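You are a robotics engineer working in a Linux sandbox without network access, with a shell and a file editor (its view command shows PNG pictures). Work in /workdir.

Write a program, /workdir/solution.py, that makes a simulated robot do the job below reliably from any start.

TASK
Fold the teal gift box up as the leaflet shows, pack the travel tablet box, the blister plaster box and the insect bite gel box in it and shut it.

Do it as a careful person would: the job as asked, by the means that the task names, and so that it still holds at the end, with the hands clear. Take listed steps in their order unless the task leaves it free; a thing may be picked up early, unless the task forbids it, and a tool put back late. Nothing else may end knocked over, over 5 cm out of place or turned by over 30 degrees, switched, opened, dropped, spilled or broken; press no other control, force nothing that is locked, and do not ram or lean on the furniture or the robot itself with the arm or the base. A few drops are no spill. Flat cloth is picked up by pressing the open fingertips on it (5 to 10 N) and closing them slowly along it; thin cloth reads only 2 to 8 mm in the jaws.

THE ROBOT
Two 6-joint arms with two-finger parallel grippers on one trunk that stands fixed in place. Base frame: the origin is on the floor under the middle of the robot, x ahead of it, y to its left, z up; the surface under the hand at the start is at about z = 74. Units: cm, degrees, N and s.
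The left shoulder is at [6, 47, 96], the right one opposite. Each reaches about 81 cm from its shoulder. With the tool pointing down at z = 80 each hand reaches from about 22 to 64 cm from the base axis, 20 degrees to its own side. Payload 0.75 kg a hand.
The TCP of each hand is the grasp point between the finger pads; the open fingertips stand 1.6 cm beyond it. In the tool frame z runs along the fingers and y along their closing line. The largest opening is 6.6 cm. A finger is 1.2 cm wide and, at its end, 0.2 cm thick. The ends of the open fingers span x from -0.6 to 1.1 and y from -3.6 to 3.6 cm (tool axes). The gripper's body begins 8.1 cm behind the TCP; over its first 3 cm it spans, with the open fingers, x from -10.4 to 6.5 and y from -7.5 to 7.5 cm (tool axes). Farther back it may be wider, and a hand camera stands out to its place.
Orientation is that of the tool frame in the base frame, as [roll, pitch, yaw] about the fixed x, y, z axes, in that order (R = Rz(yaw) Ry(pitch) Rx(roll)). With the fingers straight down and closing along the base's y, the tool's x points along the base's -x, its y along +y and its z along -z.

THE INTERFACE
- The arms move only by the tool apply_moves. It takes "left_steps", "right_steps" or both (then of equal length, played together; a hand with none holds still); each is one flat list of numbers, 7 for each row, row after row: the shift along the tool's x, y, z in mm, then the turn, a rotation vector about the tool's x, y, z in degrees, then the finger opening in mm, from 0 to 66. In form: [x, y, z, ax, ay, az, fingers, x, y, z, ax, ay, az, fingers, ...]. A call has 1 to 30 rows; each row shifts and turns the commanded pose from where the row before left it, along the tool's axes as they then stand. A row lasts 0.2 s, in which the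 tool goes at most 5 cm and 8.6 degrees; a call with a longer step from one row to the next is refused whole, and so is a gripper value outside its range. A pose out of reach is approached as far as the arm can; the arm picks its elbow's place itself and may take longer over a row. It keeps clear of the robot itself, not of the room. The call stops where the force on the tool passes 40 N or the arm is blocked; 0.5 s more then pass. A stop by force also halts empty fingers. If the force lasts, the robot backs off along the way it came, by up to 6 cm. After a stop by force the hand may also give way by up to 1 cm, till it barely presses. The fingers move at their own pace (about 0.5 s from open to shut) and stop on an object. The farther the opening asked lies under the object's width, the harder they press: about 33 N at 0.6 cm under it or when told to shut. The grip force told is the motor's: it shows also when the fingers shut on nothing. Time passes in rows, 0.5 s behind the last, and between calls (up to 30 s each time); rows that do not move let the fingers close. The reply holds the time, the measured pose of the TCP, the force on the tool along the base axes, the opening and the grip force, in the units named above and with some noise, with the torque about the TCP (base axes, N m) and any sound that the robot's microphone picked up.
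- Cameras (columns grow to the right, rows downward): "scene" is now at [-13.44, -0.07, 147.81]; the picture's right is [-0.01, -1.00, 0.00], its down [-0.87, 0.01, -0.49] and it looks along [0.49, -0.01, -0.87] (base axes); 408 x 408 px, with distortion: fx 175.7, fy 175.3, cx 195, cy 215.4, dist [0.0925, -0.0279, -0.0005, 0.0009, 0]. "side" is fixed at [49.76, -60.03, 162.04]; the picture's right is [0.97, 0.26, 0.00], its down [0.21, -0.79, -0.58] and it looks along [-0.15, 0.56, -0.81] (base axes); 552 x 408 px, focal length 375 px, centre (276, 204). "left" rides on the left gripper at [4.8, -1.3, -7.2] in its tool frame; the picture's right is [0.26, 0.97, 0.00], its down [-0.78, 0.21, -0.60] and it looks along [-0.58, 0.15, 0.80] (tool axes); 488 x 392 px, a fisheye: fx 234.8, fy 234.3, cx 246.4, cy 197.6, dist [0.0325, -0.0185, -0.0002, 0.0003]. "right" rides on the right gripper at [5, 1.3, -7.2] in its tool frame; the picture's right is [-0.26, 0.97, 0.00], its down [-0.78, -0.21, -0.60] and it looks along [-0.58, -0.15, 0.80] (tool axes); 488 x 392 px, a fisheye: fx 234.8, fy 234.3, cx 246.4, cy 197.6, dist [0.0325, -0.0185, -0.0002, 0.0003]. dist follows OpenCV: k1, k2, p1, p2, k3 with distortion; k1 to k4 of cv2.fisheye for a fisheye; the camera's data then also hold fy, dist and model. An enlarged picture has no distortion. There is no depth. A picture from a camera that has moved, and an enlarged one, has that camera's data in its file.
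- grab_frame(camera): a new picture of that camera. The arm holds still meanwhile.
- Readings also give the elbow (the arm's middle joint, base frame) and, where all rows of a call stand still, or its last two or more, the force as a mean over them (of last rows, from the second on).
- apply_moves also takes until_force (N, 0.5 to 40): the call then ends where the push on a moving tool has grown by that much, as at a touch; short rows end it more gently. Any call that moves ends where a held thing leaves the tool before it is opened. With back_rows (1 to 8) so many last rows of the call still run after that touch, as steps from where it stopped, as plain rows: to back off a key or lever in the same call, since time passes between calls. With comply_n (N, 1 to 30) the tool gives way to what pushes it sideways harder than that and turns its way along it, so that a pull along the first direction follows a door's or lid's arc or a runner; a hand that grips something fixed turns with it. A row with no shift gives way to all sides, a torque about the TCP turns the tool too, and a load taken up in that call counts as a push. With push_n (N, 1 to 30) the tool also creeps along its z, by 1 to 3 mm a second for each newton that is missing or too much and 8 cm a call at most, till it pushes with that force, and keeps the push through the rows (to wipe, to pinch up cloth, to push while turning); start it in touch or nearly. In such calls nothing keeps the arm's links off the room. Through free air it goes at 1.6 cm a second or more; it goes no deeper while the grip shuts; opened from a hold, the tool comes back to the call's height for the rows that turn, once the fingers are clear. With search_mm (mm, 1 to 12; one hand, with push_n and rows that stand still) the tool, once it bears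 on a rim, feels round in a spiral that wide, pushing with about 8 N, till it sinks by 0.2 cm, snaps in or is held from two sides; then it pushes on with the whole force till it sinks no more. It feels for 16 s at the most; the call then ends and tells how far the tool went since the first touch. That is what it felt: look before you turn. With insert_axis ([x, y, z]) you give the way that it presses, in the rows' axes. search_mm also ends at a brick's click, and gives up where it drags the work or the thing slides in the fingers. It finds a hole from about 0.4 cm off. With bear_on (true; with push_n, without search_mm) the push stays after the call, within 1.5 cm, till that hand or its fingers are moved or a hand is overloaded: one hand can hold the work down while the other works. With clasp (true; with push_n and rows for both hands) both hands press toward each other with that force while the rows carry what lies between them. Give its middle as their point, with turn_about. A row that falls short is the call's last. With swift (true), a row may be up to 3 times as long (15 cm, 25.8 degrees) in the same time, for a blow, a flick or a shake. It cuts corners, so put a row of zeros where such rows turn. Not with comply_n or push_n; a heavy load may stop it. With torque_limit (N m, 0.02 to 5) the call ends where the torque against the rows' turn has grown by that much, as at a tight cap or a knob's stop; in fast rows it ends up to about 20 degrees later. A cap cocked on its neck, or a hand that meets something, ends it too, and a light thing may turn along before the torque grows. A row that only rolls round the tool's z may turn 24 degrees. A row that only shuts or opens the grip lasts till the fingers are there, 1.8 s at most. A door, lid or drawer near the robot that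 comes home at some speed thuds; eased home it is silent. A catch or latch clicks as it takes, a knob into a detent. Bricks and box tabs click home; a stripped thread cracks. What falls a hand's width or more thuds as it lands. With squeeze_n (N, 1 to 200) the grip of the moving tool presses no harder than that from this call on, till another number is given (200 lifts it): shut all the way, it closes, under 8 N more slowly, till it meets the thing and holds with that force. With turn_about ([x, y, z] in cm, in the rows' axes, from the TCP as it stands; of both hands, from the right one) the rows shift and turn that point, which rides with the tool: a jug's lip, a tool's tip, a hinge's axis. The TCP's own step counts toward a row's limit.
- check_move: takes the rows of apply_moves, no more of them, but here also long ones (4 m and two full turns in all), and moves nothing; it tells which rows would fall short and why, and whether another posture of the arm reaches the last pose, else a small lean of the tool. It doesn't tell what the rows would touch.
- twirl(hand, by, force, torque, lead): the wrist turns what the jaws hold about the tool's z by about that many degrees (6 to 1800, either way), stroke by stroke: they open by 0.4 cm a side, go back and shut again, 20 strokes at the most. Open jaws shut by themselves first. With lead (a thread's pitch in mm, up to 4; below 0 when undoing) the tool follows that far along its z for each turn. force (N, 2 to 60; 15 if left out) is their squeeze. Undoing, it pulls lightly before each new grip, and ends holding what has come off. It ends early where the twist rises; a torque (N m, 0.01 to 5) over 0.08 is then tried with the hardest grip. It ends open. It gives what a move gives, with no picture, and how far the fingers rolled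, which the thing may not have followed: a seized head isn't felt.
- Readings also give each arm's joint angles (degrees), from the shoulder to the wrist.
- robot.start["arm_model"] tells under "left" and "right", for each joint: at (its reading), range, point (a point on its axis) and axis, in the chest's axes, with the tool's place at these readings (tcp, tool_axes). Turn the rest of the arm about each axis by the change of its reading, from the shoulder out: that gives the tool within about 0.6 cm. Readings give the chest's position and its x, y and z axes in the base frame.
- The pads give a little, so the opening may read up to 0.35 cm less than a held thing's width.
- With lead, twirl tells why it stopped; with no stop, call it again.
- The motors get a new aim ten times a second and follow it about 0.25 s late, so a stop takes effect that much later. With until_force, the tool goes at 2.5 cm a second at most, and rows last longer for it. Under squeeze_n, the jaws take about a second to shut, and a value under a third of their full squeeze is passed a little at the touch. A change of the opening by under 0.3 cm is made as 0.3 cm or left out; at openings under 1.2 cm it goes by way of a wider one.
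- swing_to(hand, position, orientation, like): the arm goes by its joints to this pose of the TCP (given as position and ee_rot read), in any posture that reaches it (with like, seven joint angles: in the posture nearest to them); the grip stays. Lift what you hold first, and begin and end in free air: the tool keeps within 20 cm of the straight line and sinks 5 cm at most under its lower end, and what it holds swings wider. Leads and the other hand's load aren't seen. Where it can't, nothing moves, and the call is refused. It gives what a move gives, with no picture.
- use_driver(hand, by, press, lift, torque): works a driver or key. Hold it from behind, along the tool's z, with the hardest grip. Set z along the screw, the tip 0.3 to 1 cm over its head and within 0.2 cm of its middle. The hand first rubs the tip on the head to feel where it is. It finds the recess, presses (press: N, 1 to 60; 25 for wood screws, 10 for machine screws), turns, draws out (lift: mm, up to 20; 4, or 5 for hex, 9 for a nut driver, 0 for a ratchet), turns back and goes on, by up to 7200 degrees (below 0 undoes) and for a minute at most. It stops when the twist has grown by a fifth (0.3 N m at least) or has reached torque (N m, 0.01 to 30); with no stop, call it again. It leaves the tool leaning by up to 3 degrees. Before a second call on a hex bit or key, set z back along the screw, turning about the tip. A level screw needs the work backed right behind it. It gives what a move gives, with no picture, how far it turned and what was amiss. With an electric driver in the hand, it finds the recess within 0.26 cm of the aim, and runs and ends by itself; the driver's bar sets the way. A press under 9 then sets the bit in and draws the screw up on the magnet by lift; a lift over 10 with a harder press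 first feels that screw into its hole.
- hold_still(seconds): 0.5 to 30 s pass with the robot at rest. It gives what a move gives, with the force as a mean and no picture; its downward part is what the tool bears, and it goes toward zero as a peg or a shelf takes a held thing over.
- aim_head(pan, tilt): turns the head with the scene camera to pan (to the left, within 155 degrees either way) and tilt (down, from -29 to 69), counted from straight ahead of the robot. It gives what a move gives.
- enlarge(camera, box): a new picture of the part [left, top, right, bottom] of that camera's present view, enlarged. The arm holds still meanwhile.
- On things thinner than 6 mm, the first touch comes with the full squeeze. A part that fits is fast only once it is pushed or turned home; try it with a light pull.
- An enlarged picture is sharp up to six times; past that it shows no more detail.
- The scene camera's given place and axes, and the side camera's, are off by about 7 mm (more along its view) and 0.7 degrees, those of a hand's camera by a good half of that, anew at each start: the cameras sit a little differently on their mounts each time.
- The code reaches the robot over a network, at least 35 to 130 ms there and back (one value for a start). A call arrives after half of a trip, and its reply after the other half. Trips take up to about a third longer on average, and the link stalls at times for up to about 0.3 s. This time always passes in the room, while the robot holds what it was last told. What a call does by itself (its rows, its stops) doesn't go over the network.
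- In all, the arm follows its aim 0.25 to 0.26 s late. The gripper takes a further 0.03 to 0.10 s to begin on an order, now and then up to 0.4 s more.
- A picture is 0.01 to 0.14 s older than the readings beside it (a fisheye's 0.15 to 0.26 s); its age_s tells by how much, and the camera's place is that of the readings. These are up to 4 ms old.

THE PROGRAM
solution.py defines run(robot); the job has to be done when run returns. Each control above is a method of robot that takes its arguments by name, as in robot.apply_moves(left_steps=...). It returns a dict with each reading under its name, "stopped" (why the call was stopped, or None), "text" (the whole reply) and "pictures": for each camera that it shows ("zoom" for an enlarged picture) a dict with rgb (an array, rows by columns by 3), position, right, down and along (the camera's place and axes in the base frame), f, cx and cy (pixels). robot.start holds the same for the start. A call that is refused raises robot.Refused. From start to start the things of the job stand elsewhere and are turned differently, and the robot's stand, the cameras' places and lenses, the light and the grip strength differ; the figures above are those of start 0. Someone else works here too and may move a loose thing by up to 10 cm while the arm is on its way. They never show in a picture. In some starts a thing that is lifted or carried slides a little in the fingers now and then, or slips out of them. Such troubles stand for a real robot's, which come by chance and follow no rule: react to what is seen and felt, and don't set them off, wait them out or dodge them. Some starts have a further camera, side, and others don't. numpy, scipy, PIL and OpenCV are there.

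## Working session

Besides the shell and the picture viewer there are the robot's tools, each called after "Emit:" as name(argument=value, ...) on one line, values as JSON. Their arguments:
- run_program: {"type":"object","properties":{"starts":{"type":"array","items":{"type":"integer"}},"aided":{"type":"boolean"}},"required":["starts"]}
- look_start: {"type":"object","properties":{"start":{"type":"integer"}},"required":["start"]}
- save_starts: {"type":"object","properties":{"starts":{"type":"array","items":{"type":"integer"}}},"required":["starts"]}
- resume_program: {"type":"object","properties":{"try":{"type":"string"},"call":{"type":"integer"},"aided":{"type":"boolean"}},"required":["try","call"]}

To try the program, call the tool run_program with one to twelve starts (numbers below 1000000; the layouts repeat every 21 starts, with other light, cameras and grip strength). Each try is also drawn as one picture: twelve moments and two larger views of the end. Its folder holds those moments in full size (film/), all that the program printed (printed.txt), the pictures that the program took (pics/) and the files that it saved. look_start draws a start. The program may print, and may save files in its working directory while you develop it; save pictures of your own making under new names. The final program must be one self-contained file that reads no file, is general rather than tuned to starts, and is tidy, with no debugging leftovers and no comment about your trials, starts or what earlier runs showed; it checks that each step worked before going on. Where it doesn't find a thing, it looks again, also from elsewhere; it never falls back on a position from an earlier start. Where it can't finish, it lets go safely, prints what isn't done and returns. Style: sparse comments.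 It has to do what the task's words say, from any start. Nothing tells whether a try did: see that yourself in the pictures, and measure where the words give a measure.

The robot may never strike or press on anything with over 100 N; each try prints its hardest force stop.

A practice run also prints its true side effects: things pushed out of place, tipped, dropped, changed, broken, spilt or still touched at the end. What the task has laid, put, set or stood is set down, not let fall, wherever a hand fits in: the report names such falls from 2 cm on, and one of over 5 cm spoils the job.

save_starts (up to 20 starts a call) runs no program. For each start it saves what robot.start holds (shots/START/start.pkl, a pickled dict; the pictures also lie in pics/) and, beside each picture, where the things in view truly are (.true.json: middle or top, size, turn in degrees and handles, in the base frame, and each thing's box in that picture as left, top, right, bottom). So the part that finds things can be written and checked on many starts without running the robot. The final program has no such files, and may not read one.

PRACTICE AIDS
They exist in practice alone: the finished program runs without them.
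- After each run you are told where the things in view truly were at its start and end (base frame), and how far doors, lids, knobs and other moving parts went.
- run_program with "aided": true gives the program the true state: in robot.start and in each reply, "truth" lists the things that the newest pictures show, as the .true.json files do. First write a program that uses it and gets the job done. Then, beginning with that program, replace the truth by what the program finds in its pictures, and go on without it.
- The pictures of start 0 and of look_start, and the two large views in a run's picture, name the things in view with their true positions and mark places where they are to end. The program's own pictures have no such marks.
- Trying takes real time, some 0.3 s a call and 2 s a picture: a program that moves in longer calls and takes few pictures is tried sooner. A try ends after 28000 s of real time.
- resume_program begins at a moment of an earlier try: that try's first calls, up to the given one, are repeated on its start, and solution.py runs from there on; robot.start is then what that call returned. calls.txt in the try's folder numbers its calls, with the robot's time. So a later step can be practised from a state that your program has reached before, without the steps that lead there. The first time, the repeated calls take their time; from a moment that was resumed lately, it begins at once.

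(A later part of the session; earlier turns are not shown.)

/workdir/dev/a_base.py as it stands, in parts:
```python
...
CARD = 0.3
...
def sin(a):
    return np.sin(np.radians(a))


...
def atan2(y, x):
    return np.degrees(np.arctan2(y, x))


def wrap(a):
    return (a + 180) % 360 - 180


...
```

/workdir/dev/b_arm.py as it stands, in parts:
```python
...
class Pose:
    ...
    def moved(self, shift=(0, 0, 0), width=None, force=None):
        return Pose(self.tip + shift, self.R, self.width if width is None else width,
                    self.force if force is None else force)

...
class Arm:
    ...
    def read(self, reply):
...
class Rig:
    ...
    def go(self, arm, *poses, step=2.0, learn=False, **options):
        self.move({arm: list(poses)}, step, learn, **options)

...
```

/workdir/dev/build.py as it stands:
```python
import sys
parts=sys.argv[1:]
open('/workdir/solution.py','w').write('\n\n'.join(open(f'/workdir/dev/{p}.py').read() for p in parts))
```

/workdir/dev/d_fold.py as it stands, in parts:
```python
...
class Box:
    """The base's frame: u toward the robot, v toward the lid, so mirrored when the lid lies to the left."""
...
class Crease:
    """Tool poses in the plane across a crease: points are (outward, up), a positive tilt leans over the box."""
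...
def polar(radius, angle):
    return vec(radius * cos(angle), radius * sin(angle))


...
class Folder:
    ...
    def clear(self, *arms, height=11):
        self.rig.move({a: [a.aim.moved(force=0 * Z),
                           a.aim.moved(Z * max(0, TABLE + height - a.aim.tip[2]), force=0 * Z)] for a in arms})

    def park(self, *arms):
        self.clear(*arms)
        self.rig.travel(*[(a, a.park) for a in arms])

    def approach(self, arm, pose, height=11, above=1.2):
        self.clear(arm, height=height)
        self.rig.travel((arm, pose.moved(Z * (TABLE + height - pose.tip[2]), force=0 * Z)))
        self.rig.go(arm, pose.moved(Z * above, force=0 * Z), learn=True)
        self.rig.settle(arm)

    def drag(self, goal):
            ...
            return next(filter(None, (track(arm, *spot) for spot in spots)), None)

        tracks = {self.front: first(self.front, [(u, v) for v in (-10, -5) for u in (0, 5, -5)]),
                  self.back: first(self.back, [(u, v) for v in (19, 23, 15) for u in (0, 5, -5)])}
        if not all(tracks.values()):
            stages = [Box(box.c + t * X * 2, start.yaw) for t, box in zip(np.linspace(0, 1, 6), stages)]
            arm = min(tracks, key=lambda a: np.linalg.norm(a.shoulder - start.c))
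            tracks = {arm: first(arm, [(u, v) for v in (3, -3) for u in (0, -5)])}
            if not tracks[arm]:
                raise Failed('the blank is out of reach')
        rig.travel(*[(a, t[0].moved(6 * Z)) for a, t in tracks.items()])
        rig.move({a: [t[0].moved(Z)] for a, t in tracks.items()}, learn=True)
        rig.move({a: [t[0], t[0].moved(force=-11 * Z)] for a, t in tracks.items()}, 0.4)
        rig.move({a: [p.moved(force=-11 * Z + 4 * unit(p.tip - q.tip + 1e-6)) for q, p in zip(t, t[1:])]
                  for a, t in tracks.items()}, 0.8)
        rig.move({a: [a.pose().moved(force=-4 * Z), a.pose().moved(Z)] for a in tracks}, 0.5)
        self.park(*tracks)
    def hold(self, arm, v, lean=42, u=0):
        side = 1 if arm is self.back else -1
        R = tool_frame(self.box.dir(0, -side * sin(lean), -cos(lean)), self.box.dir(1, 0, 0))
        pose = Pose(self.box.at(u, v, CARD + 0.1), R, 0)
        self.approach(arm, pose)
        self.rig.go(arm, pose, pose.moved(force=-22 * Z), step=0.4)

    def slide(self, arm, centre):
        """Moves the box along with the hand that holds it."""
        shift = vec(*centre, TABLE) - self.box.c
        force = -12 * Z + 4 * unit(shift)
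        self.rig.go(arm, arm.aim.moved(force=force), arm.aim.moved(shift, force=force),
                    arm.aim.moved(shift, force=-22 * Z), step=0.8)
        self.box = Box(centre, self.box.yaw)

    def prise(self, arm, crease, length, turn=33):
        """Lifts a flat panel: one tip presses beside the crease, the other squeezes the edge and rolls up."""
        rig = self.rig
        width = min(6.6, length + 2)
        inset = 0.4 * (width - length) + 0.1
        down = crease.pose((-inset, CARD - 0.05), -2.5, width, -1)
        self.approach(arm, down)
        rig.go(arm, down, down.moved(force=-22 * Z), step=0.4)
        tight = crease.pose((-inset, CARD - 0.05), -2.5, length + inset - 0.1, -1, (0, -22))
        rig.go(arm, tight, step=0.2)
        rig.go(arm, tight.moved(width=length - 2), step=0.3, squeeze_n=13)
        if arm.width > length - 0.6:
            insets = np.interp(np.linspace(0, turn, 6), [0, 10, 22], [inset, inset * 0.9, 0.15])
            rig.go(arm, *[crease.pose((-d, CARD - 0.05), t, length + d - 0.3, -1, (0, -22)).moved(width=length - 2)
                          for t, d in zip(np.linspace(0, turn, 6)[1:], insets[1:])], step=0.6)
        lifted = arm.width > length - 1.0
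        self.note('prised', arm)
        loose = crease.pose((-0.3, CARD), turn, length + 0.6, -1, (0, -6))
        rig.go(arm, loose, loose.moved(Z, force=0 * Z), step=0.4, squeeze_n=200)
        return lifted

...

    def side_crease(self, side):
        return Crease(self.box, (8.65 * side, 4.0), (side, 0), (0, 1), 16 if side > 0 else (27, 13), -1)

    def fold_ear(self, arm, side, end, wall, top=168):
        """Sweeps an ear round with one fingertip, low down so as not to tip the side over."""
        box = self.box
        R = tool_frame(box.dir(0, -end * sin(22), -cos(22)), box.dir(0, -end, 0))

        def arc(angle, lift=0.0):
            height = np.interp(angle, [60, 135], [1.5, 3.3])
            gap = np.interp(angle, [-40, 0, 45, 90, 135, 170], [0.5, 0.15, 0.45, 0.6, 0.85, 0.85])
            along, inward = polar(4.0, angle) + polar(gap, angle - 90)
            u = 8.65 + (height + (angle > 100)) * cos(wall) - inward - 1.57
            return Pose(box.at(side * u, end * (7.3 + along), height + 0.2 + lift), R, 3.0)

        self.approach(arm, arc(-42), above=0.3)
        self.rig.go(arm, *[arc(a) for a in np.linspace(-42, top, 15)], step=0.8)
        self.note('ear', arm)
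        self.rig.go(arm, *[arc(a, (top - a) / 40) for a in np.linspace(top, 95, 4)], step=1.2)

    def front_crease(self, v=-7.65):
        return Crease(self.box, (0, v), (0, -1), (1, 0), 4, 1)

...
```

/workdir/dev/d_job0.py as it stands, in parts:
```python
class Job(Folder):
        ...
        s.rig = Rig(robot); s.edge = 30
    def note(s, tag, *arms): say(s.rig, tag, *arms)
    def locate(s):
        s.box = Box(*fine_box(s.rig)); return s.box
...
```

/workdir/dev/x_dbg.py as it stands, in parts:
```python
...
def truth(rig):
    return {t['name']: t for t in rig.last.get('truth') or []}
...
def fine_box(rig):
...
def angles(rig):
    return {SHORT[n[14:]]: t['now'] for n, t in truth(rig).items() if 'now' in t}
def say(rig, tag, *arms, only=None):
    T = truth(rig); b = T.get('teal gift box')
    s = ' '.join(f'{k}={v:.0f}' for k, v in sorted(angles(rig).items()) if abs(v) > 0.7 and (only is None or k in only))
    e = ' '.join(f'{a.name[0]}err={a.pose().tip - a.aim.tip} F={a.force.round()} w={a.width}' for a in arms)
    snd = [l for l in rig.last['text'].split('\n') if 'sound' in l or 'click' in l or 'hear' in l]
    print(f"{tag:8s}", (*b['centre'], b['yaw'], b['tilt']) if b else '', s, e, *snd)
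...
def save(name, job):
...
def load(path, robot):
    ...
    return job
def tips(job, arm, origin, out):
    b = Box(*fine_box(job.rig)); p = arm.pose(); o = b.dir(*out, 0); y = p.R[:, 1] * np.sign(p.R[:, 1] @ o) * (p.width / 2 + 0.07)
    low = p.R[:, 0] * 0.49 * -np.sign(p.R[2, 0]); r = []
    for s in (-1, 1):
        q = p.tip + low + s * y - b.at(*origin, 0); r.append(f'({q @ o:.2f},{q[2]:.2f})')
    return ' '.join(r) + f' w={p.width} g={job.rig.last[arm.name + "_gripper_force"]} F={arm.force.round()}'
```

Emit:
resume_program(try="022_start7", call=40, aided=true)

```text
start 7: the program ran to its end; ended at 164 s after 48 calls; force stops 0; side effects: travel box is still touched; picture: runs/024_start7/film.png
truly, at the start (base frame, cm): teal gift box middle [47.1, -2.2, 74.1], turned 172.0 degrees; travel tablet box middle [47.0, 28.6, 74.9], turned 33.0 degrees; teal gift box inside top [47.1, -2.4, 74.3], turned 172.0 degrees; blister plaster box middle [63.7, 27.2, 74.8], turned 64.0 degrees; insect bite gel box middle [69.9, -42.5, 75.0], turned 100.0 degrees; teal gift box right lid wing middle [34.4, -20.5, 74.1], turned to 0.0 degrees (shut 90.0, open 0.0); teal gift box lid middle [44.4, -21.6, 74.1], turned to -0.0 degrees (shut 90.0, open 0.0); teal gift box right back ear middle [34.8, -10.6, 74.1], turned to 0.0 degrees (shut 90.0, open 0.0); teal gift box back wall middle [45.7, -12.2, 74.1], turned to -0.0 degrees (shut 90.0, open 0.0); teal gift box lid flap middle [43.1, -30.6, 74.1], turned to 0.0 degrees (shut 90.0, open 0.0); teal gift box left lid wing middle [54.2, -23.4, 74.1], turned to 0.0 degrees (shut 90.0, open 0.0); teal gift box right side middle [36.2, -0.6, 74.1], turned to -0.0 degrees (shut 90.0,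 open 0.0); teal gift box left back ear middle [56.7, -13.7, 74.1], turned to 0.0 degrees (shut 90.0, open 0.0); teal gift box right front ear middle [37.7, 9.5, 74.1], turned to -0.0 degrees (shut 90.0, open 0.0); teal gift box left side middle [58.1, -3.8, 74.1], turned to 0.0 degrees (shut 90.0, open 0.0); teal gift box wall top middle [49.0, 10.5, 74.1], turned to -0.0 degrees (shut 90.0, open 0.0)
truly, at the end (base frame, cm): teal gift box middle [43.8, -5.8, 74.1], turned 173.0 degrees; travel tablet box middle [47.0, 28.6, 74.9], turned 33.0 degrees; teal gift box inside top [43.8, -6.0, 74.3], turned 173.0 degrees; blister plaster box middle [63.7, 27.2, 74.8], turned 64.0 degrees; insect bite gel box middle [69.9, -42.5, 75.0], turned 100.0 degrees; teal gift box left lid wing middle [51.2, -26.9, 74.2], turned to 0.0 degrees (shut 90.0, open 0.0); teal gift box front wall middle [45.1, 4.1, 74.2], turned to 0.2 degrees (shut 90.0, open 0.0); teal gift box wall top middle [45.4, 6.9, 74.2], turned to 0.1 degrees (shut 90.0, open 0.0); teal gift box lid middle [41.3, -25.3, 74.1], turned to 0.0 degrees (shut 90.0, open 0.0); teal gift box left side middle [54.8, -7.3, 74.2], turned to 0.1 degrees (shut 90.0, open 0.0); teal gift box left back ear middle [53.5, -17.2, 74.2], turned to 0.0 degrees (shut 90.0, open 0.0); teal gift box inner wall middle [45.7, 9.5, 74.2], turned to -0.0 degrees (shut 90.0, open 0.0); teal gift box right side middle [32.8, -4.4, 74.6], turned to 9.7 degrees (shut 90.0, open 0.0); teal gift box lid flap middle [40.1, -34.3, 74.2], turned to 0.1 degrees (shut 90.0, open 0.0); teal gift box left front ear middle [56.0, 2.9, 74.2], turned to 0.3 degrees (shut 90.0, open 0.0); teal gift box right front ear middle [34.1, 5.7, 74.6],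 turned to 0.0 degrees (shut 90.0, open 0.0)
truly, parts that move: teal gift box right lid wing turns from 90 (shut) to 0 (open) degrees: 0 at the start, 0 to 22.2 on the way, 5.1 at the end; teal gift box lid turns from 90 (shut) to 0 (open) degrees: -0 at the start, -0 to -0 on the way, 0 at the end; teal gift box right back ear turns from 90 (shut) to 0 (open) degrees: 0 at the start, 0 to 0 on the way, 0 at the end; teal gift box back wall turns from 90 (shut) to 0 (open) degrees: -0 at the start, -0 to 0.1 on the way, 0 at the end; teal gift box lid flap turns from 90 (shut) to 0 (open) degrees: 0 at the start, 0 to 0.1 on the way, 0.1 at the end; teal gift box left lid wing turns from 90 (shut) to 0 (open) degrees: 0 at the start, 0 to 1.1 on the way, 0 at the end; teal gift box right side turns from 90 (shut) to 0 (open) degrees: -0 at the start, -0 to 30.5 on the way, 9.7 at the end; teal gift box left back ear turns from 90 (shut) to 0 (open) degrees: 0 at the start, 0 to 0 on the way, 0 at the end

tight    (-1.31,0.28) (4.82,-0.02) w=6.0 g=1.6 F=[-2. -2. 15.] 0.0 [ 0.   -0.03  0.  ] 0.1
squeeze  (-0.89,0.24) (4.69,0.01) w=5.45 g=18.1 F=[-12.  -8.  23.] 0.4 [ 0.   -0.05  0.  ] 0.0
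roll12   (-0.11,0.27) (4.58,0.84) w=4.58 g=17.3 F=[-18.  -8.  18.] 10.3 [ 0.   -0.05  0.  ] 0.0
roll24   (0.08,0.34) (4.41,1.63) w=4.38 g=19.0 F=[-11.  -3.  21.] 19.8 [-0.07 -0.1   0.  ] -0.2
roll38   (0.03,0.37) (4.00,2.42) w=4.32 g=16.4 F=[-22. -11.  18.] 30.5 [-0.09 -0.12  0.  ] -0.3
loose    (-1.43,0.81) (4.55,3.94) w=6.61 g=0.0 F=[11. 10. -7.] 9.7 [-0.15 -0.13  0.  ] -0.5
-- LS 20 3 1.4 22
pressed  (-1.03,0.25) (5.69,0.01) w=6.58 g=0.0 F=[18. 10. 15.] 0.0 [ 0.02 -0.    0.  ] 0.0
tight    (-1.10,0.26) (4.98,0.04) w=5.94 g=0.5 F=[24. 14.  7.] -0.0 [0.09 0.02 0.  ] 0.8
squeeze  (0.18,0.27) (4.93,0.09) w=4.61 g=15.0 F=[ 2. -2. 14.] 0.6 [0.37 0.08 0.  ] 2.0
roll12   (1.06,0.25) (3.91,0.57) w=2.73 g=0.0 F=[17.  4. 11.] -0.0 [0.6  0.14 0.  ] 3.2
roll24   (0.81,0.26) (3.48,1.00) w=2.64 g=0.1 F=[16.  6.  8.] -0.0 [0.6  0.14 0.  ] 3.2
roll38   (0.55,0.31) (3.06,1.58) w=2.67 g=0.0 F=[14.  7.  6.] -0.0 [0.61 0.15 0.  ] 3.3
loose    (-1.09,0.65) (4.86,3.75) w=6.58 g=0.0 F=[12. 11. -8.] 0.1 [0.67 0.14 0.  ] 3.4
-- rw 16 3 1.9 22
pressed  (-1.75,0.28) (4.96,-0.05) w=6.58 g=1.0 F=[ 1.  2. 15.] 0.0 [-0.07 -0.    0.  ] -0.2
tight    (-1.87,0.29) (3.95,0.04) w=5.68 g=0.8 F=[-10.  -5.  19.] 0.4 [0.01 0.01 0.  ] 0.4
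squeeze  (-1.88,0.28) (3.89,0.05) w=5.63 g=14.1 F=[-13.  -7.  23.] 0.8 [0.01 0.01 0.  ] 0.4
roll12   (-1.89,0.29) (3.79,0.87) w=5.57 g=14.0 F=[-12.  -4.  18.] 12.6 [0.01 0.01 0.  ] 0.4
roll24   (-1.11,0.29) (3.54,1.50) w=4.67 g=12.1 F=[-16.  -5.  21.] 22.2 [0.01 0.01 0.  ] 0.4
roll38   (0.05,0.35) (2.19,1.30) w=2.2 g=0.1 F=[-6. -3.  6.] 5.7 [-0.17 -0.06  0.  ] -0.8
loose    (-1.10,0.97) (5.06,3.72) w=6.61 g=0.1 F=[ 8.  6. -8.] 5.1 [-0.39 -0.17  0.  ] -2.2
-- lw 24 3 1.9 22
pressed  (-2.13,0.28) (4.58,-0.02) w=6.58 g=0.0 F=[-16.  -6.  20.] 0.1 [0. 0. 0.] 0.0
tight    (-1.90,0.26) (4.07,0.06) w=5.83 g=3.5 F=[22.  8.  7.] 1.0 [-0.03  0.    0.  ] -0.1
squeeze  (-0.13,0.27) (4.10,0.08) w=4.09 g=18.5 F=[ 8. -1. 17.] 1.1 [0.12 0.01 0.  ] 2.0
roll12   (0.81,0.27) (3.03,0.47) w=2.09 g=0.0 F=[14.  1.  9.] 0.0 [0.22 0.02 0.  ] 2.8
roll24   (0.78,0.27) (2.89,0.77) w=2.03 g=0.1 F=[16.  4.  6.] 0.0 [0.22 0.02 0.  ] 2.8
roll38   (0.42,0.28) (2.39,1.11) w=2.0 g=0.0 F=[15.  5.  3.] 0.0 [0.22 0.04 0.  ] 2.8
loose    (-1.38,0.78) (4.75,3.45) w=6.55 g=0.0 F=[ 3.  0. -9.] 0.0 [0.21 0.04 0.  ] 3.0
```

```bash
cd /workdir && python3 - <<'EOF'
s=open('dev/d_fold.py').read()
a=s.index('    def prise('); b=s.index('    def side_crease')
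s=s[:a]+'''    def prise(self, arm, crease, length, top=26, squeeze=15):
        """Bends a flat panel up a little: one tip presses inside the crease, the other squeezes the edge and lifts it."""
        rig = self.rig
        inset = min(6.2 - length, 1.8)

        def lifted(angle, inward, shut=True):
            span = polar(length, angle) + [inset, -0.25]
            pose = crease.pose((-inset, CARD - 0.05), atan2(span[1], span[0]), np.linalg.norm(span) - 0.25, -1,
                               (-inward, -26))
            return pose.moved(width=length - 2) if shut else pose

        down = crease.pose((-inset, CARD - 0.05), -2.3, 6.6, -1)
        self.approach(arm, down)
        rig.go(arm, down, down.moved(force=-26 * Z), lifted(0, 0, False), step=0.6)
        self.note('tight', arm, crease)
        rig.go(arm, lifted(0, 2), step=0.3, squeeze_n=8)
        self.note('squeeze', arm, crease)
        rig.go(arm, lifted(4, 3), step=0.6)
        self.note('4', arm, crease)
        rig.go(arm, lifted(5, 4), lifted(top / 2, 4), lifted(top, 4), step=0.8, squeeze_n=squeeze)
        self.note('prised', arm, crease)
        held = arm.width > length - 0.7
        loose = lifted(top, 0, False).moved(width=6.6, force=-6 * Z)
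        rig.go(arm, loose, loose.moved(Z, force=0 * Z), step=0.7, squeeze_n=200)
        return held

    def push(self, arm, crease, length, top):
        """Swings a panel that stands a little up over to that angle with the outer finger."""
        rig, grip = self.rig, length * 0.62

        def arc(angle, force):
            if angle < 75:
                depth = np.interp(angle, [6, 20, 40, 75], [length * sin(6) + 0.1, 0.8, 1.2, length - grip])
                point = polar(length, angle) - polar(depth, 75)
            else:
                point = polar(grip, angle) + polar(0.15, angle - 90)
            return crease.pose(point + [0, 0.12], np.interp(angle, [90, 150], [-8, -3]), 6.0, 1,
                               polar(force, max(angle, 55) + 90))

        beside = crease.pose((length + 0.6, 0), -8, 6.0, 1)
        rig.go(arm, crease.pose((length + 1.0, 2.2), -8, 6.0, 1), beside.moved(0.5 * Z))
        rig.go(arm, beside, beside.moved(force=-4 * Z), arc(6, 0).moved(force=-3 * Z - 7 * crease.out), step=0.4)
        self.note('scoop', arm, crease)
        rig.go(arm, *[arc(a, 7) for a in (10, 20, 30)], step=0.5)
        self.note('30', arm, crease)
        rig.go(arm, *[arc(a, np.interp(a, [30, 60, 150, 180], [7, 6, 9, 11])) for a in np.linspace(38, top, 14)],
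               step=0.7)
        self.note('pushed', arm, crease)
        rig.go(arm, *[arc(a, 0).moved(Z * (top - a) / 30) for a in np.linspace(top, 65, 5)], step=1.2)

'''+s[b:]
s=s.replace("Crease(self.box, (8.65 * side, 4.0)","Crease(self.box, (8.65 * side, 3.3)").replace("pose.moved(force=-22 * Z), step=0.4)\n\n    def slide","pose.moved(force=-27 * Z), step=0.6)\n\n    def slide")
s=s.replace("self.note('ear', arm)","self.note('ear', arm)")
open('dev/d_fold.py','w').write(s)
s=open('dev/x_dbg.py').read()
s=s[:s.index('def tips(')]+'''def tips(job, arm, crease):
    b = Box(*fine_box(job.rig)); p = arm.pose(); A = b.A @ job.box.A.T; o = A @ crease.out; y = p.R[:, 1] * np.sign(p.R[:, 1] @ o) * (p.width / 2 + 0.07)
    low = p.R[:, 0] * 0.49 * -np.sign(p.R[2, 0]); r = []
    for s in (-1, 1):
        q = p.tip + low + s * y - (b.c + A @ (crease.origin - job.box.c)); r.append(f'({q @ o:.2f},{q[2]:.2f})')
    return ''.join(r) + f' w={p.width} g={job.rig.last[arm.name + "_gripper_force"]:.0f}'
def brief(job, tag, arm=None, crease=None):
    rig = job.rig; now = angles(rig); old = getattr(job, 'old', {}); job.old = {**old, **now}
    s = ' '.join(f'{k}={v:.0f}' for k, v in sorted(now.items()) if abs(v - old.get(k, 0)) > 0.6)
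    if 'teal gift box' in truth(rig):
        c, yaw = fine_box(rig); d = job.box.A.T @ (c - job.box.c); t = truth(rig)['teal gift box']['tilt']
        s += f' box[{d[0]:.1f} {d[1]:.1f} {wrap(yaw - job.box.yaw):.1f}]' + (f' tilt {t}' if t else '')
        if crease: s += ' ' + tips(job, arm, crease)
    if arm: s += f' F={arm.force.round().astype(int)}' + ('' if crease else f' e={job.box.A.T @ (arm.pose().tip - arm.aim.tip)}')
    snd = [l for l in rig.last['text'].split('\\n') if 'sound' in l or 'click' in l or 'hear' in l]
    print(f'{tag:8s}', s, *snd)
'''
open('dev/x_dbg.py','w').write(s)
s=open('dev/d_job0.py').read()
s=s.replace("def note(s, tag, *arms): say(s.rig, tag, *arms)","def note(s, tag, *a): brief(s, tag, *a)")
open('dev/d_job0.py','w').write(s)
EOF
cat > dev/e2.py <<'EOF'
def run(robot):
    k = 7 if robot.start['truth'] and any(abs(t.get('centre', [0])[0] - 44.1) < 0.3 for t in robot.start['truth'] if t['name'] == 'teal gift box') else 3
    job = load(f'022_start{k}/dragged', robot); rig = job.rig; F, B = job.front, job.back
    job.hold(F, -1.8); job.note('held', F)
    for side in (1, -1):
        job.locate(); job.prise(B, job.side_crease(side), 4.8); job.note('rest')
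        job.locate(); job.push(B, job.side_crease(side), 4.8, 147); job.note('rest')
    job.clear(B); job.locate(); save('sides', job)
    job.prise(B, Crease(job.box, (0, 26.77), (0, 1), (1, 0), 0, 1), 3.9); job.note('rest')
EOF
python3 dev/build.py a_base b_arm c_see x_dbg d_fold d_job0 e2
```

```text
(no output)
```

Emit:
resume_program(try="022_start7", call=35, aided=true)

```text
start 7: the program ran to its end; ended at 161 s after 45 calls; force stops 0; side effects: travel box is still touched; picture: runs/025_start7/film.png
truly, at the start (base frame, cm): teal gift box middle [47.1, -2.2, 74.1], turned 172.0 degrees; travel tablet box middle [47.0, 28.6, 74.9], turned 33.0 degrees; teal gift box inside top [47.1, -2.4, 74.3], turned 172.0 degrees; blister plaster box middle [63.7, 27.2, 74.8], turned 64.0 degrees; insect bite gel box middle [69.9, -42.5, 75.0], turned 100.0 degrees; teal gift box right lid wing middle [34.4, -20.5, 74.1], turned to 0.0 degrees (shut 90.0, open 0.0); teal gift box lid middle [44.4, -21.6, 74.1], turned to -0.0 degrees (shut 90.0, open 0.0); teal gift box right back ear middle [34.8, -10.6, 74.1], turned to 0.0 degrees (shut 90.0, open 0.0); teal gift box back wall middle [45.7, -12.2, 74.1], turned to -0.0 degrees (shut 90.0, open 0.0); teal gift box lid flap middle [43.1, -30.6, 74.1], turned to 0.0 degrees (shut 90.0, open 0.0); teal gift box left lid wing middle [54.2, -23.4, 74.1], turned to 0.0 degrees (shut 90.0, open 0.0); teal gift box right side middle [36.2, -0.6, 74.1], turned to -0.0 degrees (shut 90.0, open 0.0); teal gift box left back ear middle [56.7, -13.7, 74.1], turned to 0.0 degrees (shut 90.0, open 0.0); teal gift box right front ear middle [37.7, 9.5, 74.1], turned to -0.0 degrees (shut 90.0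, open 0.0); teal gift box left side middle [58.1, -3.8, 74.1], turned to 0.0 degrees (shut 90.0, open 0.0); teal gift box wall top middle [49.0, 10.5, 74.1], turned to -0.0 degrees (shut 90.0, open 0.0)
truly, at the end (base frame, cm): teal gift box middle [44.2, -6.0, 74.1], turned 175.0 degrees; travel tablet box middle [47.0, 28.6, 74.9], turned 33.0 degrees; teal gift box inside top [44.2, -6.1, 74.3], turned 175.0 degrees; blister plaster box middle [63.7, 27.2, 74.8], turned 64.0 degrees; insect bite gel box middle [69.9, -42.5, 75.0], turned 100.0 degrees; teal gift box lid flap middle [41.7, -34.6, 74.4], turned to 6.0 degrees (shut 90.0, open 0.0); teal gift box front wall middle [45.1, 4.1, 74.2], turned to 0.1 degrees (shut 90.0, open 0.0); teal gift box lid middle [42.5, -25.5, 74.1], turned to -0.0 degrees (shut 90.0, open 0.0); teal gift box wall top middle [45.4, 6.8, 74.2], turned to 0.1 degrees (shut 90.0, open 0.0); teal gift box right side middle [34.7, -5.1, 76.4], turned to 68.5 degrees (shut 90.0, open 0.0); teal gift box left side middle [55.3, -7.0, 74.2], turned to 0.1 degrees (shut 90.0, open 0.0); teal gift box right front ear middle [35.6, 5.1, 76.4], turned to -0.3 degrees (shut 90.0, open 0.0); teal gift box left lid wing middle [52.4, -26.7, 74.2], turned to 0.1 degrees (shut 90.0, open 0.0); teal gift box inner wall middle [45.6, 9.5, 74.2], turned to -0.0 degrees (shut 90.0, open 0.0); teal gift box left front ear middle [56.2, 3.2, 74.2], turned to 0.0 degrees (shut 90.0, open 0.0); teal gift box back wall middle [43.3, -16.0, 74.1], turned to 0.0 degrees (shut 90.0, open 0.0)
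truly, parts that move: teal gift box right lid wing turns from 90 (shut) to 0 (open) degrees: 0 at the start, 0 to 0 on the way, 0 at the end; teal gift box lid turns from 90 (shut) to 0 (open) degrees: -0 at the start, -0 to -0 on the way, -0 at the end; teal gift box right back ear turns from 90 (shut) to 0 (open) degrees: 0 at the start, -0.3 to 0 on the way, -0.3 at the end; teal gift box back wall turns from 90 (shut) to 0 (open) degrees: -0 at the start, -0 to 0.1 on the way, 0 at the end; teal gift box lid flap turns from 90 (shut) to 0 (open) degrees: 0 at the start, 0 to 22.8 on the way, 6 at the end; teal gift box left lid wing turns from 90 (shut) to 0 (open) degrees: 0 at the start, 0 to 0.1 on the way, 0.1 at the end; teal gift box right side turns from 90 (shut) to 0 (open) degrees: -0 at the start, -0 to 134.1 on the way, 68.5 at the end; teal gift box left back ear turns from 90 (shut) to 0 (open) degrees: 0 at the start, 0 to 0 on the way, 0 at the end
held      box[-0.0 0.1 -0.1] F=[ 1 -1 21] e=[-0.13 -0.08 -0.14]
tight     box[0.0 0.0 0.0] (-1.30,0.24)(4.80,-0.06) w=5.97 g=1 F=[-7 -4 21]
squeeze   box[0.0 0.0 0.0] (-1.27,0.24)(4.75,-0.02) w=5.89 g=7 F=[-8 -6 20]
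4        RS=4 box[0.0 0.0 0.0] (-1.31,0.23)(4.69,0.25) w=5.86 g=6 F=[-10  -8  23]
prised   RS=22 box[0.0 0.0 0.0] (-0.19,0.26)(4.30,1.72) w=4.58 g=13 F=[-18 -10  24]
rest     RS=5 box[0.0 0.0 0.0]
scoop     box[0.0 0.0 0.0] (-1.49,0.72)(4.65,-0.14) w=6.06 g=2 F=[-12 -12   4]
30       RS=23 box[0.0 0.0 0.0] (-1.91,2.27)(4.25,1.37) w=6.09 g=3 F=[ -8  -2 -12]
pushed   RS=134 box[-0.5 -0.2 1.1] (-7.96,2.48)(-1.80,2.09) w=6.03 g=1 F=[-12  -7   8]
rest     RS=69 box[-0.5 -0.2 1.1]
tight     box[0.0 0.0 -0.0] (-1.42,0.28)(4.95,0.05) w=6.23 g=8 F=[25 14 10]
squeeze   box[0.0 0.0 -0.2] (-1.38,0.27)(4.94,0.02) w=6.18 g=6 F=[-10  -6  21]
4        LS=3 box[0.1 0.1 -0.7] (-1.31,0.28)(4.98,0.31) w=6.15 g=5 F=[25 12 11]
prised   LS=0 box[0.3 0.2 -2.0] (-0.61,0.23)(2.22,1.04) w=2.81 g=0 F=[ 8  3 16]
rest      box[0.3 0.2 -2.0]
scoop     box[0.1 0.1 -0.4] (-1.29,0.90)(4.92,0.07) w=6.12 g=4 F=[30 12 -4]
30        box[0.2 0.1 -0.8] (-2.63,2.55)(3.44,1.64) w=6.0 g=0 F=[22 13 -6]
pushed    box[0.2 0.1 -0.8] (-9.33,0.89)(-3.21,0.37) w=6.0 g=0 F=[15  9 -5]
rest      box[0.2 0.1 -0.8]
CHECKPOINT sides call 70
tight     box[0.0 -0.0 -0.0] (-1.51,0.26)(4.07,0.03) w=5.45 g=0 F=[-10  -8  26]
squeeze   box[0.0 -0.0 -0.0] (-1.50,0.26)(3.97,0.04) w=5.34 g=6 F=[-6 -8 26]
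4        FL=3 box[0.0 -0.0 -0.0] (-1.51,0.24)(3.97,0.24) w=5.34 g=6 F=[ -9 -10  21]
prised   FL=23 box[0.0 -0.0 -0.1] (-0.95,0.31)(3.63,1.60) w=4.61 g=12 F=[ -9 -14  22]
rest     FL=6 box[0.0 -0.2 -0.1]
```

```bash
cd /workdir && cut -c1-110 runs/021_start2/printed.txt; python3 - <<'EOF'
s=open('dev/d_fold.py').read()
s=s.replace("            if not tracks","            if not tracks")
s=s.replace("    def side_crease(self, side):\n        return Crease(self.box, (8.65 * side, 3.3), (side, 0), (0, 1), 16 if side > 0 else (27, 13), -1)",
"    def side_crease(self, side, v, lean):\n        return Crease(self.box, (8.65 * side, v), (side, 0), (0, 1), lean, -1)")
s=s.replace("        self.note('tight', arm, crease)\n","").replace("        self.note('squeeze', arm, crease)\n        rig.go(arm, lifted(4, 3)","        rig.go(arm, lifted(4, 3)")
open('dev/d_fold.py','w').write(s)
EOF
cat > dev/e2.py <<'EOF'
def run(robot):
    k = 7 if any(abs(t.get('centre', [0])[0] - 44.1) < 0.3 for t in robot.start['truth'] if t['name'] == 'teal gift box') else 3
    job = load(f'022_start{k}/dragged', robot); rig = job.rig; F, B = job.front, job.back
    for side in (-1, 1):
        job.locate(); job.prise(B, job.side_crease(side, 5, 16 if side < 0 else 5), 4.8); job.note('rest')
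    job.locate(); job.prise(B, Crease(job.box, (0, 26.77), (0, 1), (1, 0), 0, 1), 3.9); job.note('rest')
    job.park(B)
    job.locate(); job.hold(F, -1.8); job.note('held', F)
    for side in (-1, 1):
        job.locate(); job.push(B, job.side_crease(side, 3.3, 27 if side < 0 else 16), 4.8, 160); job.note('rest')
    job.clear(B); job.locate(); save('sides', job)
    for side in (-1, 1):
        job.fold_ear(B, side, 1, 76, 150); job.note('rest')
    job.park(B); job.park(F); job.note('parked'); job.locate()
    save('backears', job)
    job.hold(B, 4); job.slide(B, (43, 3)); job.note('slid', B); job.locate()
    for side in (-1, 1):
        job.fold_ear(F, side, -1, 76, 150); job.note('rest')
    job.clear(F); job.locate()
    save('ears', job)
    job.prise(F, job.front_crease(-12.45), 5.2); job.note('rest'); job.clear(F); job.locate()
    save('front', job); print(angles(rig))
EOF
python3 dev/build.py a_base b_arm c_see x_dbg d_fold d_job0 e2
```

```text
start          ([46.8, -2.7, 74.1], -172.0, 0) RS=82 rbe=-25 rfe=-25 rerr=[ 0.02  0.01 -0.1 ] F=[-7. -7.  5.]
top 20         ([46.8, -2.7, 74.1], -172.0, 0) RS=89 rbe=11 rerr=[ 0.02  0.09 -0.02] F=[-10.  -6.   4.]
rest           ([46.8, -2.7, 74.1], -172.0, 0) RS=82 rbe=-1 rerr=[ 0.01 -0.03 -0.11] F=[10.  8. -6.]
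top 60         ([46.9, -2.6, 74.2], -172.0, 0) RS=95 rbe=38 rerr=[-0.18 -0.47 -0.1 ] F=[-20. -20.  10.]
rest           ([46.9, -2.6, 74.1], -172.0, 0) RS=82 rbe=8 rerr=[0.17 0.   0.03] F=[11.  8. -6.]
top 90         ([46.9, -2.6, 74.1], -172.0, 0) RS=84 rbe=85 rerr=[ 0.19 -0.14 -0.08] F=[-11. -10.   3.]
rest           ([46.9, -2.6, 74.1], -172.0, 0) RS=82 rbe=41 rerr=[ 0.11 -0.01 -0.05] F=[12.  8. -5.]
top 120        ([46.9, -2.6, 74.1], -172.0, 0) RS=79 rbe=115 rerr=[ 0.23 -0.2  -0.07] F=[-11. -11.   3.]
rest           ([46.9, -2.6, 74.1], -172.0, 0) RS=79 rbe=59 rerr=[ 0.13 -0.04  0.01] F=[11.  8. -6.]
top 150        ([46.9, -2.6, 74.1], -172.0, 0) RS=79 rbe=151 rfe=-25 rerr=[ 0.17 -0.16 -0.13] F=[ 7.  5. -5.]
rest           ([46.9, -2.6, 74.1], -172.0, 0) RS=79 rbe=78 rerr=[ 0.07  0.08 -0.01] F=[10.  9. -6.]
top 170        ([46.9, -2.6, 74.1], -172.0, 0) RS=79 rbe=169 rfe=-25 rerr=[ 0.19 -0.12  0.11] F=[11. 12. -6.]
rest           ([46.9, -2.6, 74.1], -172.0, 0) RS=79 rbe=89 rerr=[ 0.14 -0.1  -0.02] F=[12. 10. -6.]
```

Emit:
resume_program(try="022_start7", call=35, aided=true)

```text
start 7: the program ran to its end; ended at 303 s after 106 calls; force stops 0; side effects: travel box is still touched; picture: runs/026_start7/film.png
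truly, at the start (base frame, cm): teal gift box middle [47.1, -2.2, 74.1], turned 172.0 degrees; travel tablet box middle [47.0, 28.6, 74.9], turned 33.0 degrees; teal gift box inside top [47.1, -2.4, 74.3], turned 172.0 degrees; blister plaster box middle [63.7, 27.2, 74.8], turned 64.0 degrees; insect bite gel box middle [69.9, -42.5, 75.0], turned 100.0 degrees; teal gift box right lid wing middle [34.4, -20.5, 74.1], turned to 0.0 degrees (shut 90.0, open 0.0); teal gift box lid middle [44.4, -21.6, 74.1], turned to -0.0 degrees (shut 90.0, open 0.0); teal gift box right back ear middle [34.8, -10.6, 74.1], turned to 0.0 degrees (shut 90.0, open 0.0); teal gift box back wall middle [45.7, -12.2, 74.1], turned to -0.0 degrees (shut 90.0, open 0.0); teal gift box lid flap middle [43.1, -30.6, 74.1], turned to 0.0 degrees (shut 90.0, open 0.0); teal gift box left lid wing middle [54.2, -23.4, 74.1], turned to 0.0 degrees (shut 90.0, open 0.0); teal gift box right side middle [36.2, -0.6, 74.1], turned to -0.0 degrees (shut 90.0, open 0.0); teal gift box left back ear middle [56.7, -13.7, 74.1], turned to 0.0 degrees (shut 90.0, open 0.0); teal gift box right front ear middle [37.7, 9.5, 74.1], turned to -0.0 degrees (shut 90.0, open 0.0); teal gift box left side middle [58.1, -3.8, 74.1], turned to 0.0 degrees (shut 90.0, open 0.0); teal gift box wall top middle [49.0, 10.5, 74.1], turned to -0.0 degrees (shut 90.0, open 0.0)
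truly, at the end (base frame, cm): teal gift box middle [43.3, 2.2, 74.1], turned 173.0 degrees; travel tablet box middle [47.0, 28.6, 74.9], turned 33.0 degrees; teal gift box inside top [43.3, 2.0, 74.3], turned 173.0 degrees; blister plaster box middle [63.7, 27.2, 74.8], turned 64.0 degrees; insect bite gel box middle [69.9, -42.5, 75.0], turned 100.0 degrees; teal gift box back wall middle [42.1, -7.8, 74.2], turned to 0.0 degrees (shut 90.0, open 0.0); teal gift box right back ear middle [35.0, -5.0, 77.4], turned to 72.4 degrees (shut 90.0, open 0.0); teal gift box right side middle [33.6, 3.3, 76.3], turned to 63.7 degrees (shut 90.0, open 0.0); teal gift box left side middle [54.3, 0.9, 74.2], turned to 0.3 degrees (shut 90.0, open 0.0); teal gift box wall top middle [44.8, 14.9, 74.2], turned to 0.6 degrees (shut 90.0, open 0.0); teal gift box inner wall middle [45.1, 17.6, 74.2], turned to -0.4 degrees (shut 90.0, open 0.0); teal gift box right front ear middle [37.1, 11.0, 77.6], turned to 76.0 degrees (shut 90.0, open 0.0); teal gift box front wall middle [44.5, 12.2, 74.1], turned to -0.0 degrees (shut 90.0, open 0.0); teal gift box lid middle [41.0, -17.3, 74.2], turned to -0.0 degrees (shut 90.0, open 0.0); teal gift box left front ear middle [55.5, 11.1, 74.2], turned to 0.9 degrees (shut 90.0, open 0.0); teal gift box left lid wing middle [51.0, -18.8, 74.2], turned to 0.1 degrees (shut 90.0, open 0.0)
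truly, parts that move: teal gift box right lid wing turns from 90 (shut) to 0 (open) degrees: 0 at the start, 0 to 0 on the way, 0 at the end; teal gift box lid turns from 90 (shut) to 0 (open) degrees: -0 at the start, -0.1 to 0.2 on the way, -0 at the end; teal gift box right back ear turns from 90 (shut) to 0 (open) degrees: 0 at the start, -17.3 to 137.9 on the way, 72.4 at the end; teal gift box back wall turns from 90 (shut) to 0 (open) degrees: -0 at the start, -0.2 to 0.1 on the way, 0 at the end; teal gift box lid flap turns from 90 (shut) to 0 (open) degrees: 0 at the start, 0 to 25.7 on the way, 6.6 at the end; teal gift box left lid wing turns from 90 (shut) to 0 (open) degrees: 0 at the start, 0 to 0.1 on the way, 0.1 at the end; teal gift box right side turns from 90 (shut) to 0 (open) degrees: -0 at the start, -0 to 143 on the way, 63.7 at the end; teal gift box left back ear turns from 90 (shut) to 0 (open) degrees: 0 at the start, 0 to 0.8 on the way, 0.7 at the end
4        LS=2 box[0.6 0.3 -0.8] (-1.06,0.25)(4.91,0.17) w=5.83 g=8 F=[20 11 11]
prised   LS=0 box[0.7 0.3 -1.2] (-0.12,0.23)(2.74,1.06) w=2.84 g=0 F=[10  6 12]
rest      box[1.3 0.2 -1.4]
4        RS=4 box[0.1 0.0 0.1] (-1.39,0.23)(4.75,0.31) w=6.0 g=8 F=[-9 -9 21]
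prised   RS=22 box[-0.1 0.1 -0.5] (-0.33,0.26)(4.40,1.83) w=4.84 g=11 F=[-17  -7  22]
rest     RS=5 lbe=1 rfe=1 box[-2.0 0.0 -1.4]
4        FL=4 box[-0.0 0.3 -0.1] (-1.74,0.27)(3.94,0.27) w=5.54 g=8 F=[-13 -10  24]
prised   FL=26 box[-0.0 0.3 -0.1] (-1.76,0.27)(3.57,1.75) w=5.39 g=13 F=[-15 -14  25]
rest     FL=7 box[-0.1 -1.3 0.3]
held     lfe=1 box[-0.0 0.0 0.1] F=[ 8 -6 21] e=[ 0.05 -0.15 -0.11]
scoop     box[0.0 0.1 -0.3] (-1.24,0.92)(4.96,0.05) w=6.12 g=4 F=[31 12 -6]
30        box[0.0 0.1 -0.3] (-2.52,3.13)(3.56,2.26) w=6.0 g=0 F=[24 14 -7]
pushed    box[0.0 0.1 -0.3] (-9.59,0.74)(-3.54,0.28) w=5.92 g=0 F=[5 1 8]
rest      box[0.0 0.1 -0.3]
scoop     box[0.0 0.0 0.0] (-1.51,0.79)(4.66,-0.08) w=6.09 g=3 F=[-14 -12   4]
30       RS=28 box[0.0 0.0 0.0] (-2.03,2.67)(4.14,1.79) w=6.09 g=3 F=[ -8  -3 -11]
pushed   RS=143 rbe=-17 rfe=-17 box[-0.0 -0.1 0.2] (-8.75,2.46)(-2.56,2.11) w=6.06 g=2 F=[-14 -11  18]
rest     RS=74 rbe=-5 rfe=-6 box[-0.1 -0.1 0.2]
CHECKPOINT sides call 82
ear       box[0.0 -0.0 -0.0] F=[-15 -11   4] e=[-0.02  0.15 -0.14]
rest      box[0.0 0.0 -0.0]
ear      RS=64 rbe=138 box[0.0 0.0 -0.0] F=[-7 -9  4] e=[-0.13  0.26 -0.02]
rest     rbe=92 box[0.0 0.0 -0.0]
parked   rbe=73 box[0.1 -0.0 -0.3]
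CHECKPOINT backears call 104
slid      box[-0.4 0.7 -0.5] F=[-2 -4 19] e=[-0.03  0.43 -0.2 ]
ear       box[0.0 -0.0 -0.1] F=[-16  12   2] e=[0.03 0.15 0.08]
rest      box[0.0 -0.0 -0.1]
ear      rfe=143 box[0.0 -0.0 -0.1] F=[12 -9 -6] e=[-0.07  0.03  0.04]
rest     rfe=92 box[0.0 -0.0 -0.1]
CHECKPOINT ears call 129
4        IW=2 WT=3 rfe=76 box[0.0 0.0 0.0] (-0.74,0.24)(5.26,0.32) w=5.86 g=6 F=[-11  12  23]
prised   IW=14 WT=13 box[0.0 0.0 0.0] (-0.72,0.27)(4.78,2.18) w=5.68 g=14 F=[-11  17  23]
rest     IW=-0 WT=1 box[-0.0 0.1 -0.1]
CHECKPOINT front call 141
{'BW': 0.0, 'rbe': 72.4, 'RS': 63.7, 'LS': 0.3, 'lbe': 0.7, 'WT': 0.6, 'IW': -0.4, 'rfe': 76.0, 'FW': -0.0, 'LID': -0.0, 'lfe': 0.9}
```

```bash
cd /workdir && python3 - <<'EOF'
s=open('dev/d_fold.py').read()
a=s.index('    def prise('); b=s.index('    def push(')
s=s[:a]+'''    def prise(self, arm, crease, length, top=26, squeeze=13, press=35, inward=4, tilt=-2.8):
        """Bends a flat panel up a little: one tip presses inside the crease, the other squeezes the edge and lifts it."""
        rig = self.rig
        inset = min(6.2 - length, 1.8)

        def lifted(angle, inward, shut=True):
            span = polar(length, angle) + [inset, -0.25]
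            pose = crease.pose((-inset, CARD - 0.05), atan2(span[1], span[0]) + (tilt + 2.3) * (angle == 0), np.linalg.norm(span) - 0.2, -1,
                               (-inward, -press))
            return pose.moved(width=length - 2) if shut else pose

        down = crease.pose((-inset, CARD - 0.05), tilt, 6.6, -1)
        self.approach(arm, down)
        rig.go(arm, down, down.moved(force=-press * Z), step=0.7)
        rig.go(arm, lifted(0, 0), step=0.3, squeeze_n=8)
        self.note('0', arm, crease)
        rig.go(arm, lifted(4, inward / 2), step=0.6)
        self.note('4', arm, crease)
        rig.go(arm, lifted(5, inward), lifted(top / 2, inward), step=0.8, squeeze_n=squeeze)
        self.note('half', arm, crease)
        rig.go(arm, lifted(top, inward), step=0.8)
        self.note('prised', arm, crease)
        held = arm.width > length - 0.7
        loose = arm.pose().moved(width=arm.width + 0.3)
        rig.go(arm, loose.moved(force=-press * Z), loose.moved(0.3 * Z), loose.moved(Z + 0.5 * crease.out),
               step=0.9, squeeze_n=200)
        return held

'''+s[b:]
open('dev/d_fold.py','w').write(s)
EOF
cat > dev/e2.py <<'EOF'
def run(robot):
    k = 7 if any(abs(t.get('centre', [0])[0] - 44.1) < 0.3 for t in robot.start['truth'] if t['name'] == 'teal gift box') else 3
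    job = load(f'022_start{k}/dragged', robot); rig = job.rig; F, B = job.front, job.back
    for kw in (dict(), dict(inward=0), dict(inward=8), dict(squeeze=10), dict(tilt=-4)):
        print(kw); job.locate(); cr = job.side_crease(-1, 5, 16)
        try: job.prise(B, cr, 4.8, **kw)
        except Stopped as e: print(e)
        job.note('rest'); job.locate(); cr = job.side_crease(-1, 5, 16)
        p = cr.pose((4, 0.2), 0, 0, 1); rig.go(B, p.moved(2 * Z)); rig.go(B, p.moved(force=-20 * Z), step=0.7); rig.go(B, p, p.moved(2 * Z), step=0.7); job.note('flat')
EOF
python3 dev/build.py a_base b_arm c_see x_dbg d_fold d_job0 e2
```

```text
(no output)
```

Emit:
resume_program(try="022_start7", call=35, aided=true)

```text
start 7: the program ran to its end; ended at 189 s after 67 calls; force stops 1, the hardest at 40 N; side effects: none; picture: runs/027_start7/film.png
truly, at the start (base frame, cm): teal gift box middle [47.1, -2.2, 74.1], turned 172.0 degrees; travel tablet box middle [47.0, 28.6, 74.9], turned 33.0 degrees; teal gift box inside top [47.1, -2.4, 74.3], turned 172.0 degrees; blister plaster box middle [63.7, 27.2, 74.8], turned 64.0 degrees; insect bite gel box middle [69.9, -42.5, 75.0], turned 100.0 degrees; teal gift box right lid wing middle [34.4, -20.5, 74.1], turned to 0.0 degrees (shut 90.0, open 0.0); teal gift box lid middle [44.4, -21.6, 74.1], turned to -0.0 degrees (shut 90.0, open 0.0); teal gift box right back ear middle [34.8, -10.6, 74.1], turned to 0.0 degrees (shut 90.0, open 0.0); teal gift box back wall middle [45.7, -12.2, 74.1], turned to -0.0 degrees (shut 90.0, open 0.0); teal gift box lid flap middle [43.1, -30.6, 74.1], turned to 0.0 degrees (shut 90.0, open 0.0); teal gift box left lid wing middle [54.2, -23.4, 74.1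], turned to 0.0 degrees (shut 90.0, open 0.0); teal gift box right side middle [36.2, -0.6, 74.1], turned to -0.0 degrees (shut 90.0, open 0.0); teal gift box left back ear middle [56.7, -13.7, 74.1], turned to 0.0 degrees (shut 90.0, open 0.0); teal gift box right front ear middle [37.7, 9.5, 74.1], turned to -0.0 degrees (shut 90.0, open 0.0); teal gift box left side middle [58.1, -3.8, 74.1], turned to 0.0 degrees (shut 90.0, open 0.0); teal gift box wall top middle [49.0, 10.5, 74.1], turned to -0.0 degrees (shut 90.0, open 0.0)
truly, at the end (base frame, cm): teal gift box middle [37.8, -7.2, 74.2], turned 172.0 degrees; travel tablet box middle [47.0, 28.6, 74.9], turned 33.0 degrees; teal gift box inside top [37.8, -7.4, 74.3], turned 172.0 degrees; blister plaster box middle [63.7, 27.2, 74.8], turned 64.0 degrees; insect bite gel box middle [69.9, -42.5, 75.0], turned 100.0 degrees; teal gift box left back ear middle [47.2, -18.8, 74.4], turned to 0.4 degrees (shut 90.0, open 0.0); teal gift box left side middle [48.7, -8.9, 74.4], turned to 6.1 degrees (shut 90.0, open 0.0); teal gift box back wall middle [36.3, -17.2, 74.2], turned to -0.0 degrees (shut 90.0, open 0.0); teal gift box left lid wing middle [44.8, -28.4, 74.2], turned to 0.4 degrees (shut 90.0, open 0.0); teal gift box left front ear middle [50.2, 1.3, 74.4], turned to 0.0 degrees (shut 90.0, open 0.0); teal gift box lid middle [34.9, -26.6, 74.1], turned to 0.0 degrees (shut 90.0, open 0.0); teal gift box front wall middle [39.3, 2.7, 74.2], turned to 0.0 degrees (shut 90.0, open 0.0); teal gift box wall top middle [39.7, 5.5, 74.2], turned to 0.1 degrees (shut 90.0, open 0.0); teal gift box right back ear middle [25.4, -15.5, 74.1], turned to -0.0 degrees (shut 90.0, open 0.0); teal gift box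 right side middle [26.8, -5.6, 74.1], turned to -0.0 degrees (shut 90.0, open 0.0); teal gift box inner wall middle [40.1, 8.1, 74.2], turned to -0.0 degrees (shut 90.0, open 0.0)
truly, parts that move: teal gift box right lid wing turns from 90 (shut) to 0 (open) degrees: 0 at the start, 0 to 0 on the way, 0 at the end; teal gift box lid turns from 90 (shut) to 0 (open) degrees: -0 at the start, -0.1 to -0 on the way, 0 at the end; teal gift box right back ear turns from 90 (shut) to 0 (open) degrees: 0 at the start, 0 to 0 on the way, -0 at the end; teal gift box back wall turns from 90 (shut) to 0 (open) degrees: -0 at the start, -0 to 0.8 on the way, -0 at the end; teal gift box lid flap turns from 90 (shut) to 0 (open) degrees: 0 at the start, 0 to 0 on the way, 0 at the end; teal gift box left lid wing turns from 90 (shut) to 0 (open) degrees: 0 at the start, 0 to 0.4 on the way, 0.4 at the end; teal gift box right side turns from 90 (shut) to 0 (open) degrees: -0 at the start, -0 to -0 on the way, -0 at the end; teal gift box left back ear turns from 90 (shut) to 0 (open) degrees: 0 at the start, 0 to 0.4 on the way, 0.4 at the end
{}
stopped in row 9 (right hand): the force on the tool passed its limit at 40 N (the readings are from after the stop); the commanded pose is now the measured one
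rest      box[0.0 -0.0 0.0]
flat      box[1.2 -0.0 -0.4]
{'inward': 0}
0         box[0.3 0.2 -0.3] (-1.04,0.25)(4.92,-0.02) w=5.83 g=7 F=[17  9 10]
4        LS=3 box[0.4 0.2 -0.8] (-0.96,0.25)(4.92,0.27) w=5.74 g=9 F=[18 11 12]
half     LS=10 box[0.7 0.3 -1.7] (-0.05,0.26)(4.86,0.87) w=4.81 g=9 F=[18 10 10]
prised   LS=0 box[0.9 0.4 -1.5] (0.26,0.22)(3.09,1.05) w=2.81 g=0 F=[ 7  5 14]
rest      box[1.1 0.6 -1.8]
flat      box[-0.2 -0.1 0.3]
{'inward': 8}
0         box[0.2 0.1 -0.5] (-1.18,0.26)(4.89,-0.00) w=5.94 g=5 F=[21 12 10]
4        LS=3 box[0.4 0.2 -0.9] (-1.12,0.25)(4.91,0.22) w=5.89 g=8 F=[20  9 11]
half     LS=11 box[0.7 0.3 -1.1] (-1.08,0.26)(4.85,0.93) w=5.83 g=11 F=[18  8 14]
prised   LS=3 box[0.9 0.3 -1.2] (-0.47,0.24)(3.01,1.25) w=3.48 g=0 F=[ 6  2 16]
rest      box[1.3 0.6 -1.3]
flat      box[-0.1 -0.1 0.3]
{'squeeze': 10}
0         box[0.2 0.2 -0.6] (-1.11,0.31)(4.95,0.05) w=5.92 g=6 F=[17 12 10]
4        LS=6 box[0.4 0.3 -1.5] (-0.96,0.25)(4.89,0.26) w=5.71 g=9 F=[17  9 12]
half     LS=14 box[0.5 0.3 -1.6] (-0.96,0.26)(4.82,0.93) w=5.68 g=8 F=[19  8 12]
prised   LS=22 box[1.1 0.5 -1.3] (-0.47,0.27)(4.55,1.78) w=5.1 g=8 F=[15  8 12]
rest     LS=6 box[1.5 0.8 -1.7]
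flat     LS=5 box[-0.0 -0.1 0.5]
{'tilt': -4}
0         box[0.1 0.0 -0.2] (-0.68,0.34)(4.93,0.03) w=5.48 g=2 F=[14  7  9]
4        LS=9 box[0.5 -0.0 -1.3] (-0.21,0.26)(4.86,0.29) w=4.93 g=9 F=[18  6 13]
half     LS=15 box[1.0 0.1 -1.2] (0.04,0.26)(4.79,0.81) w=4.64 g=11 F=[17  7 13]
prised   LS=25 box[1.2 0.2 -1.4] (0.07,0.27)(4.59,1.65) w=4.58 g=10 F=[16 10 13]
rest     LS=7 box[1.4 0.3 -1.5]
flat     LS=6 box[0.1 -0.1 0.5]
```

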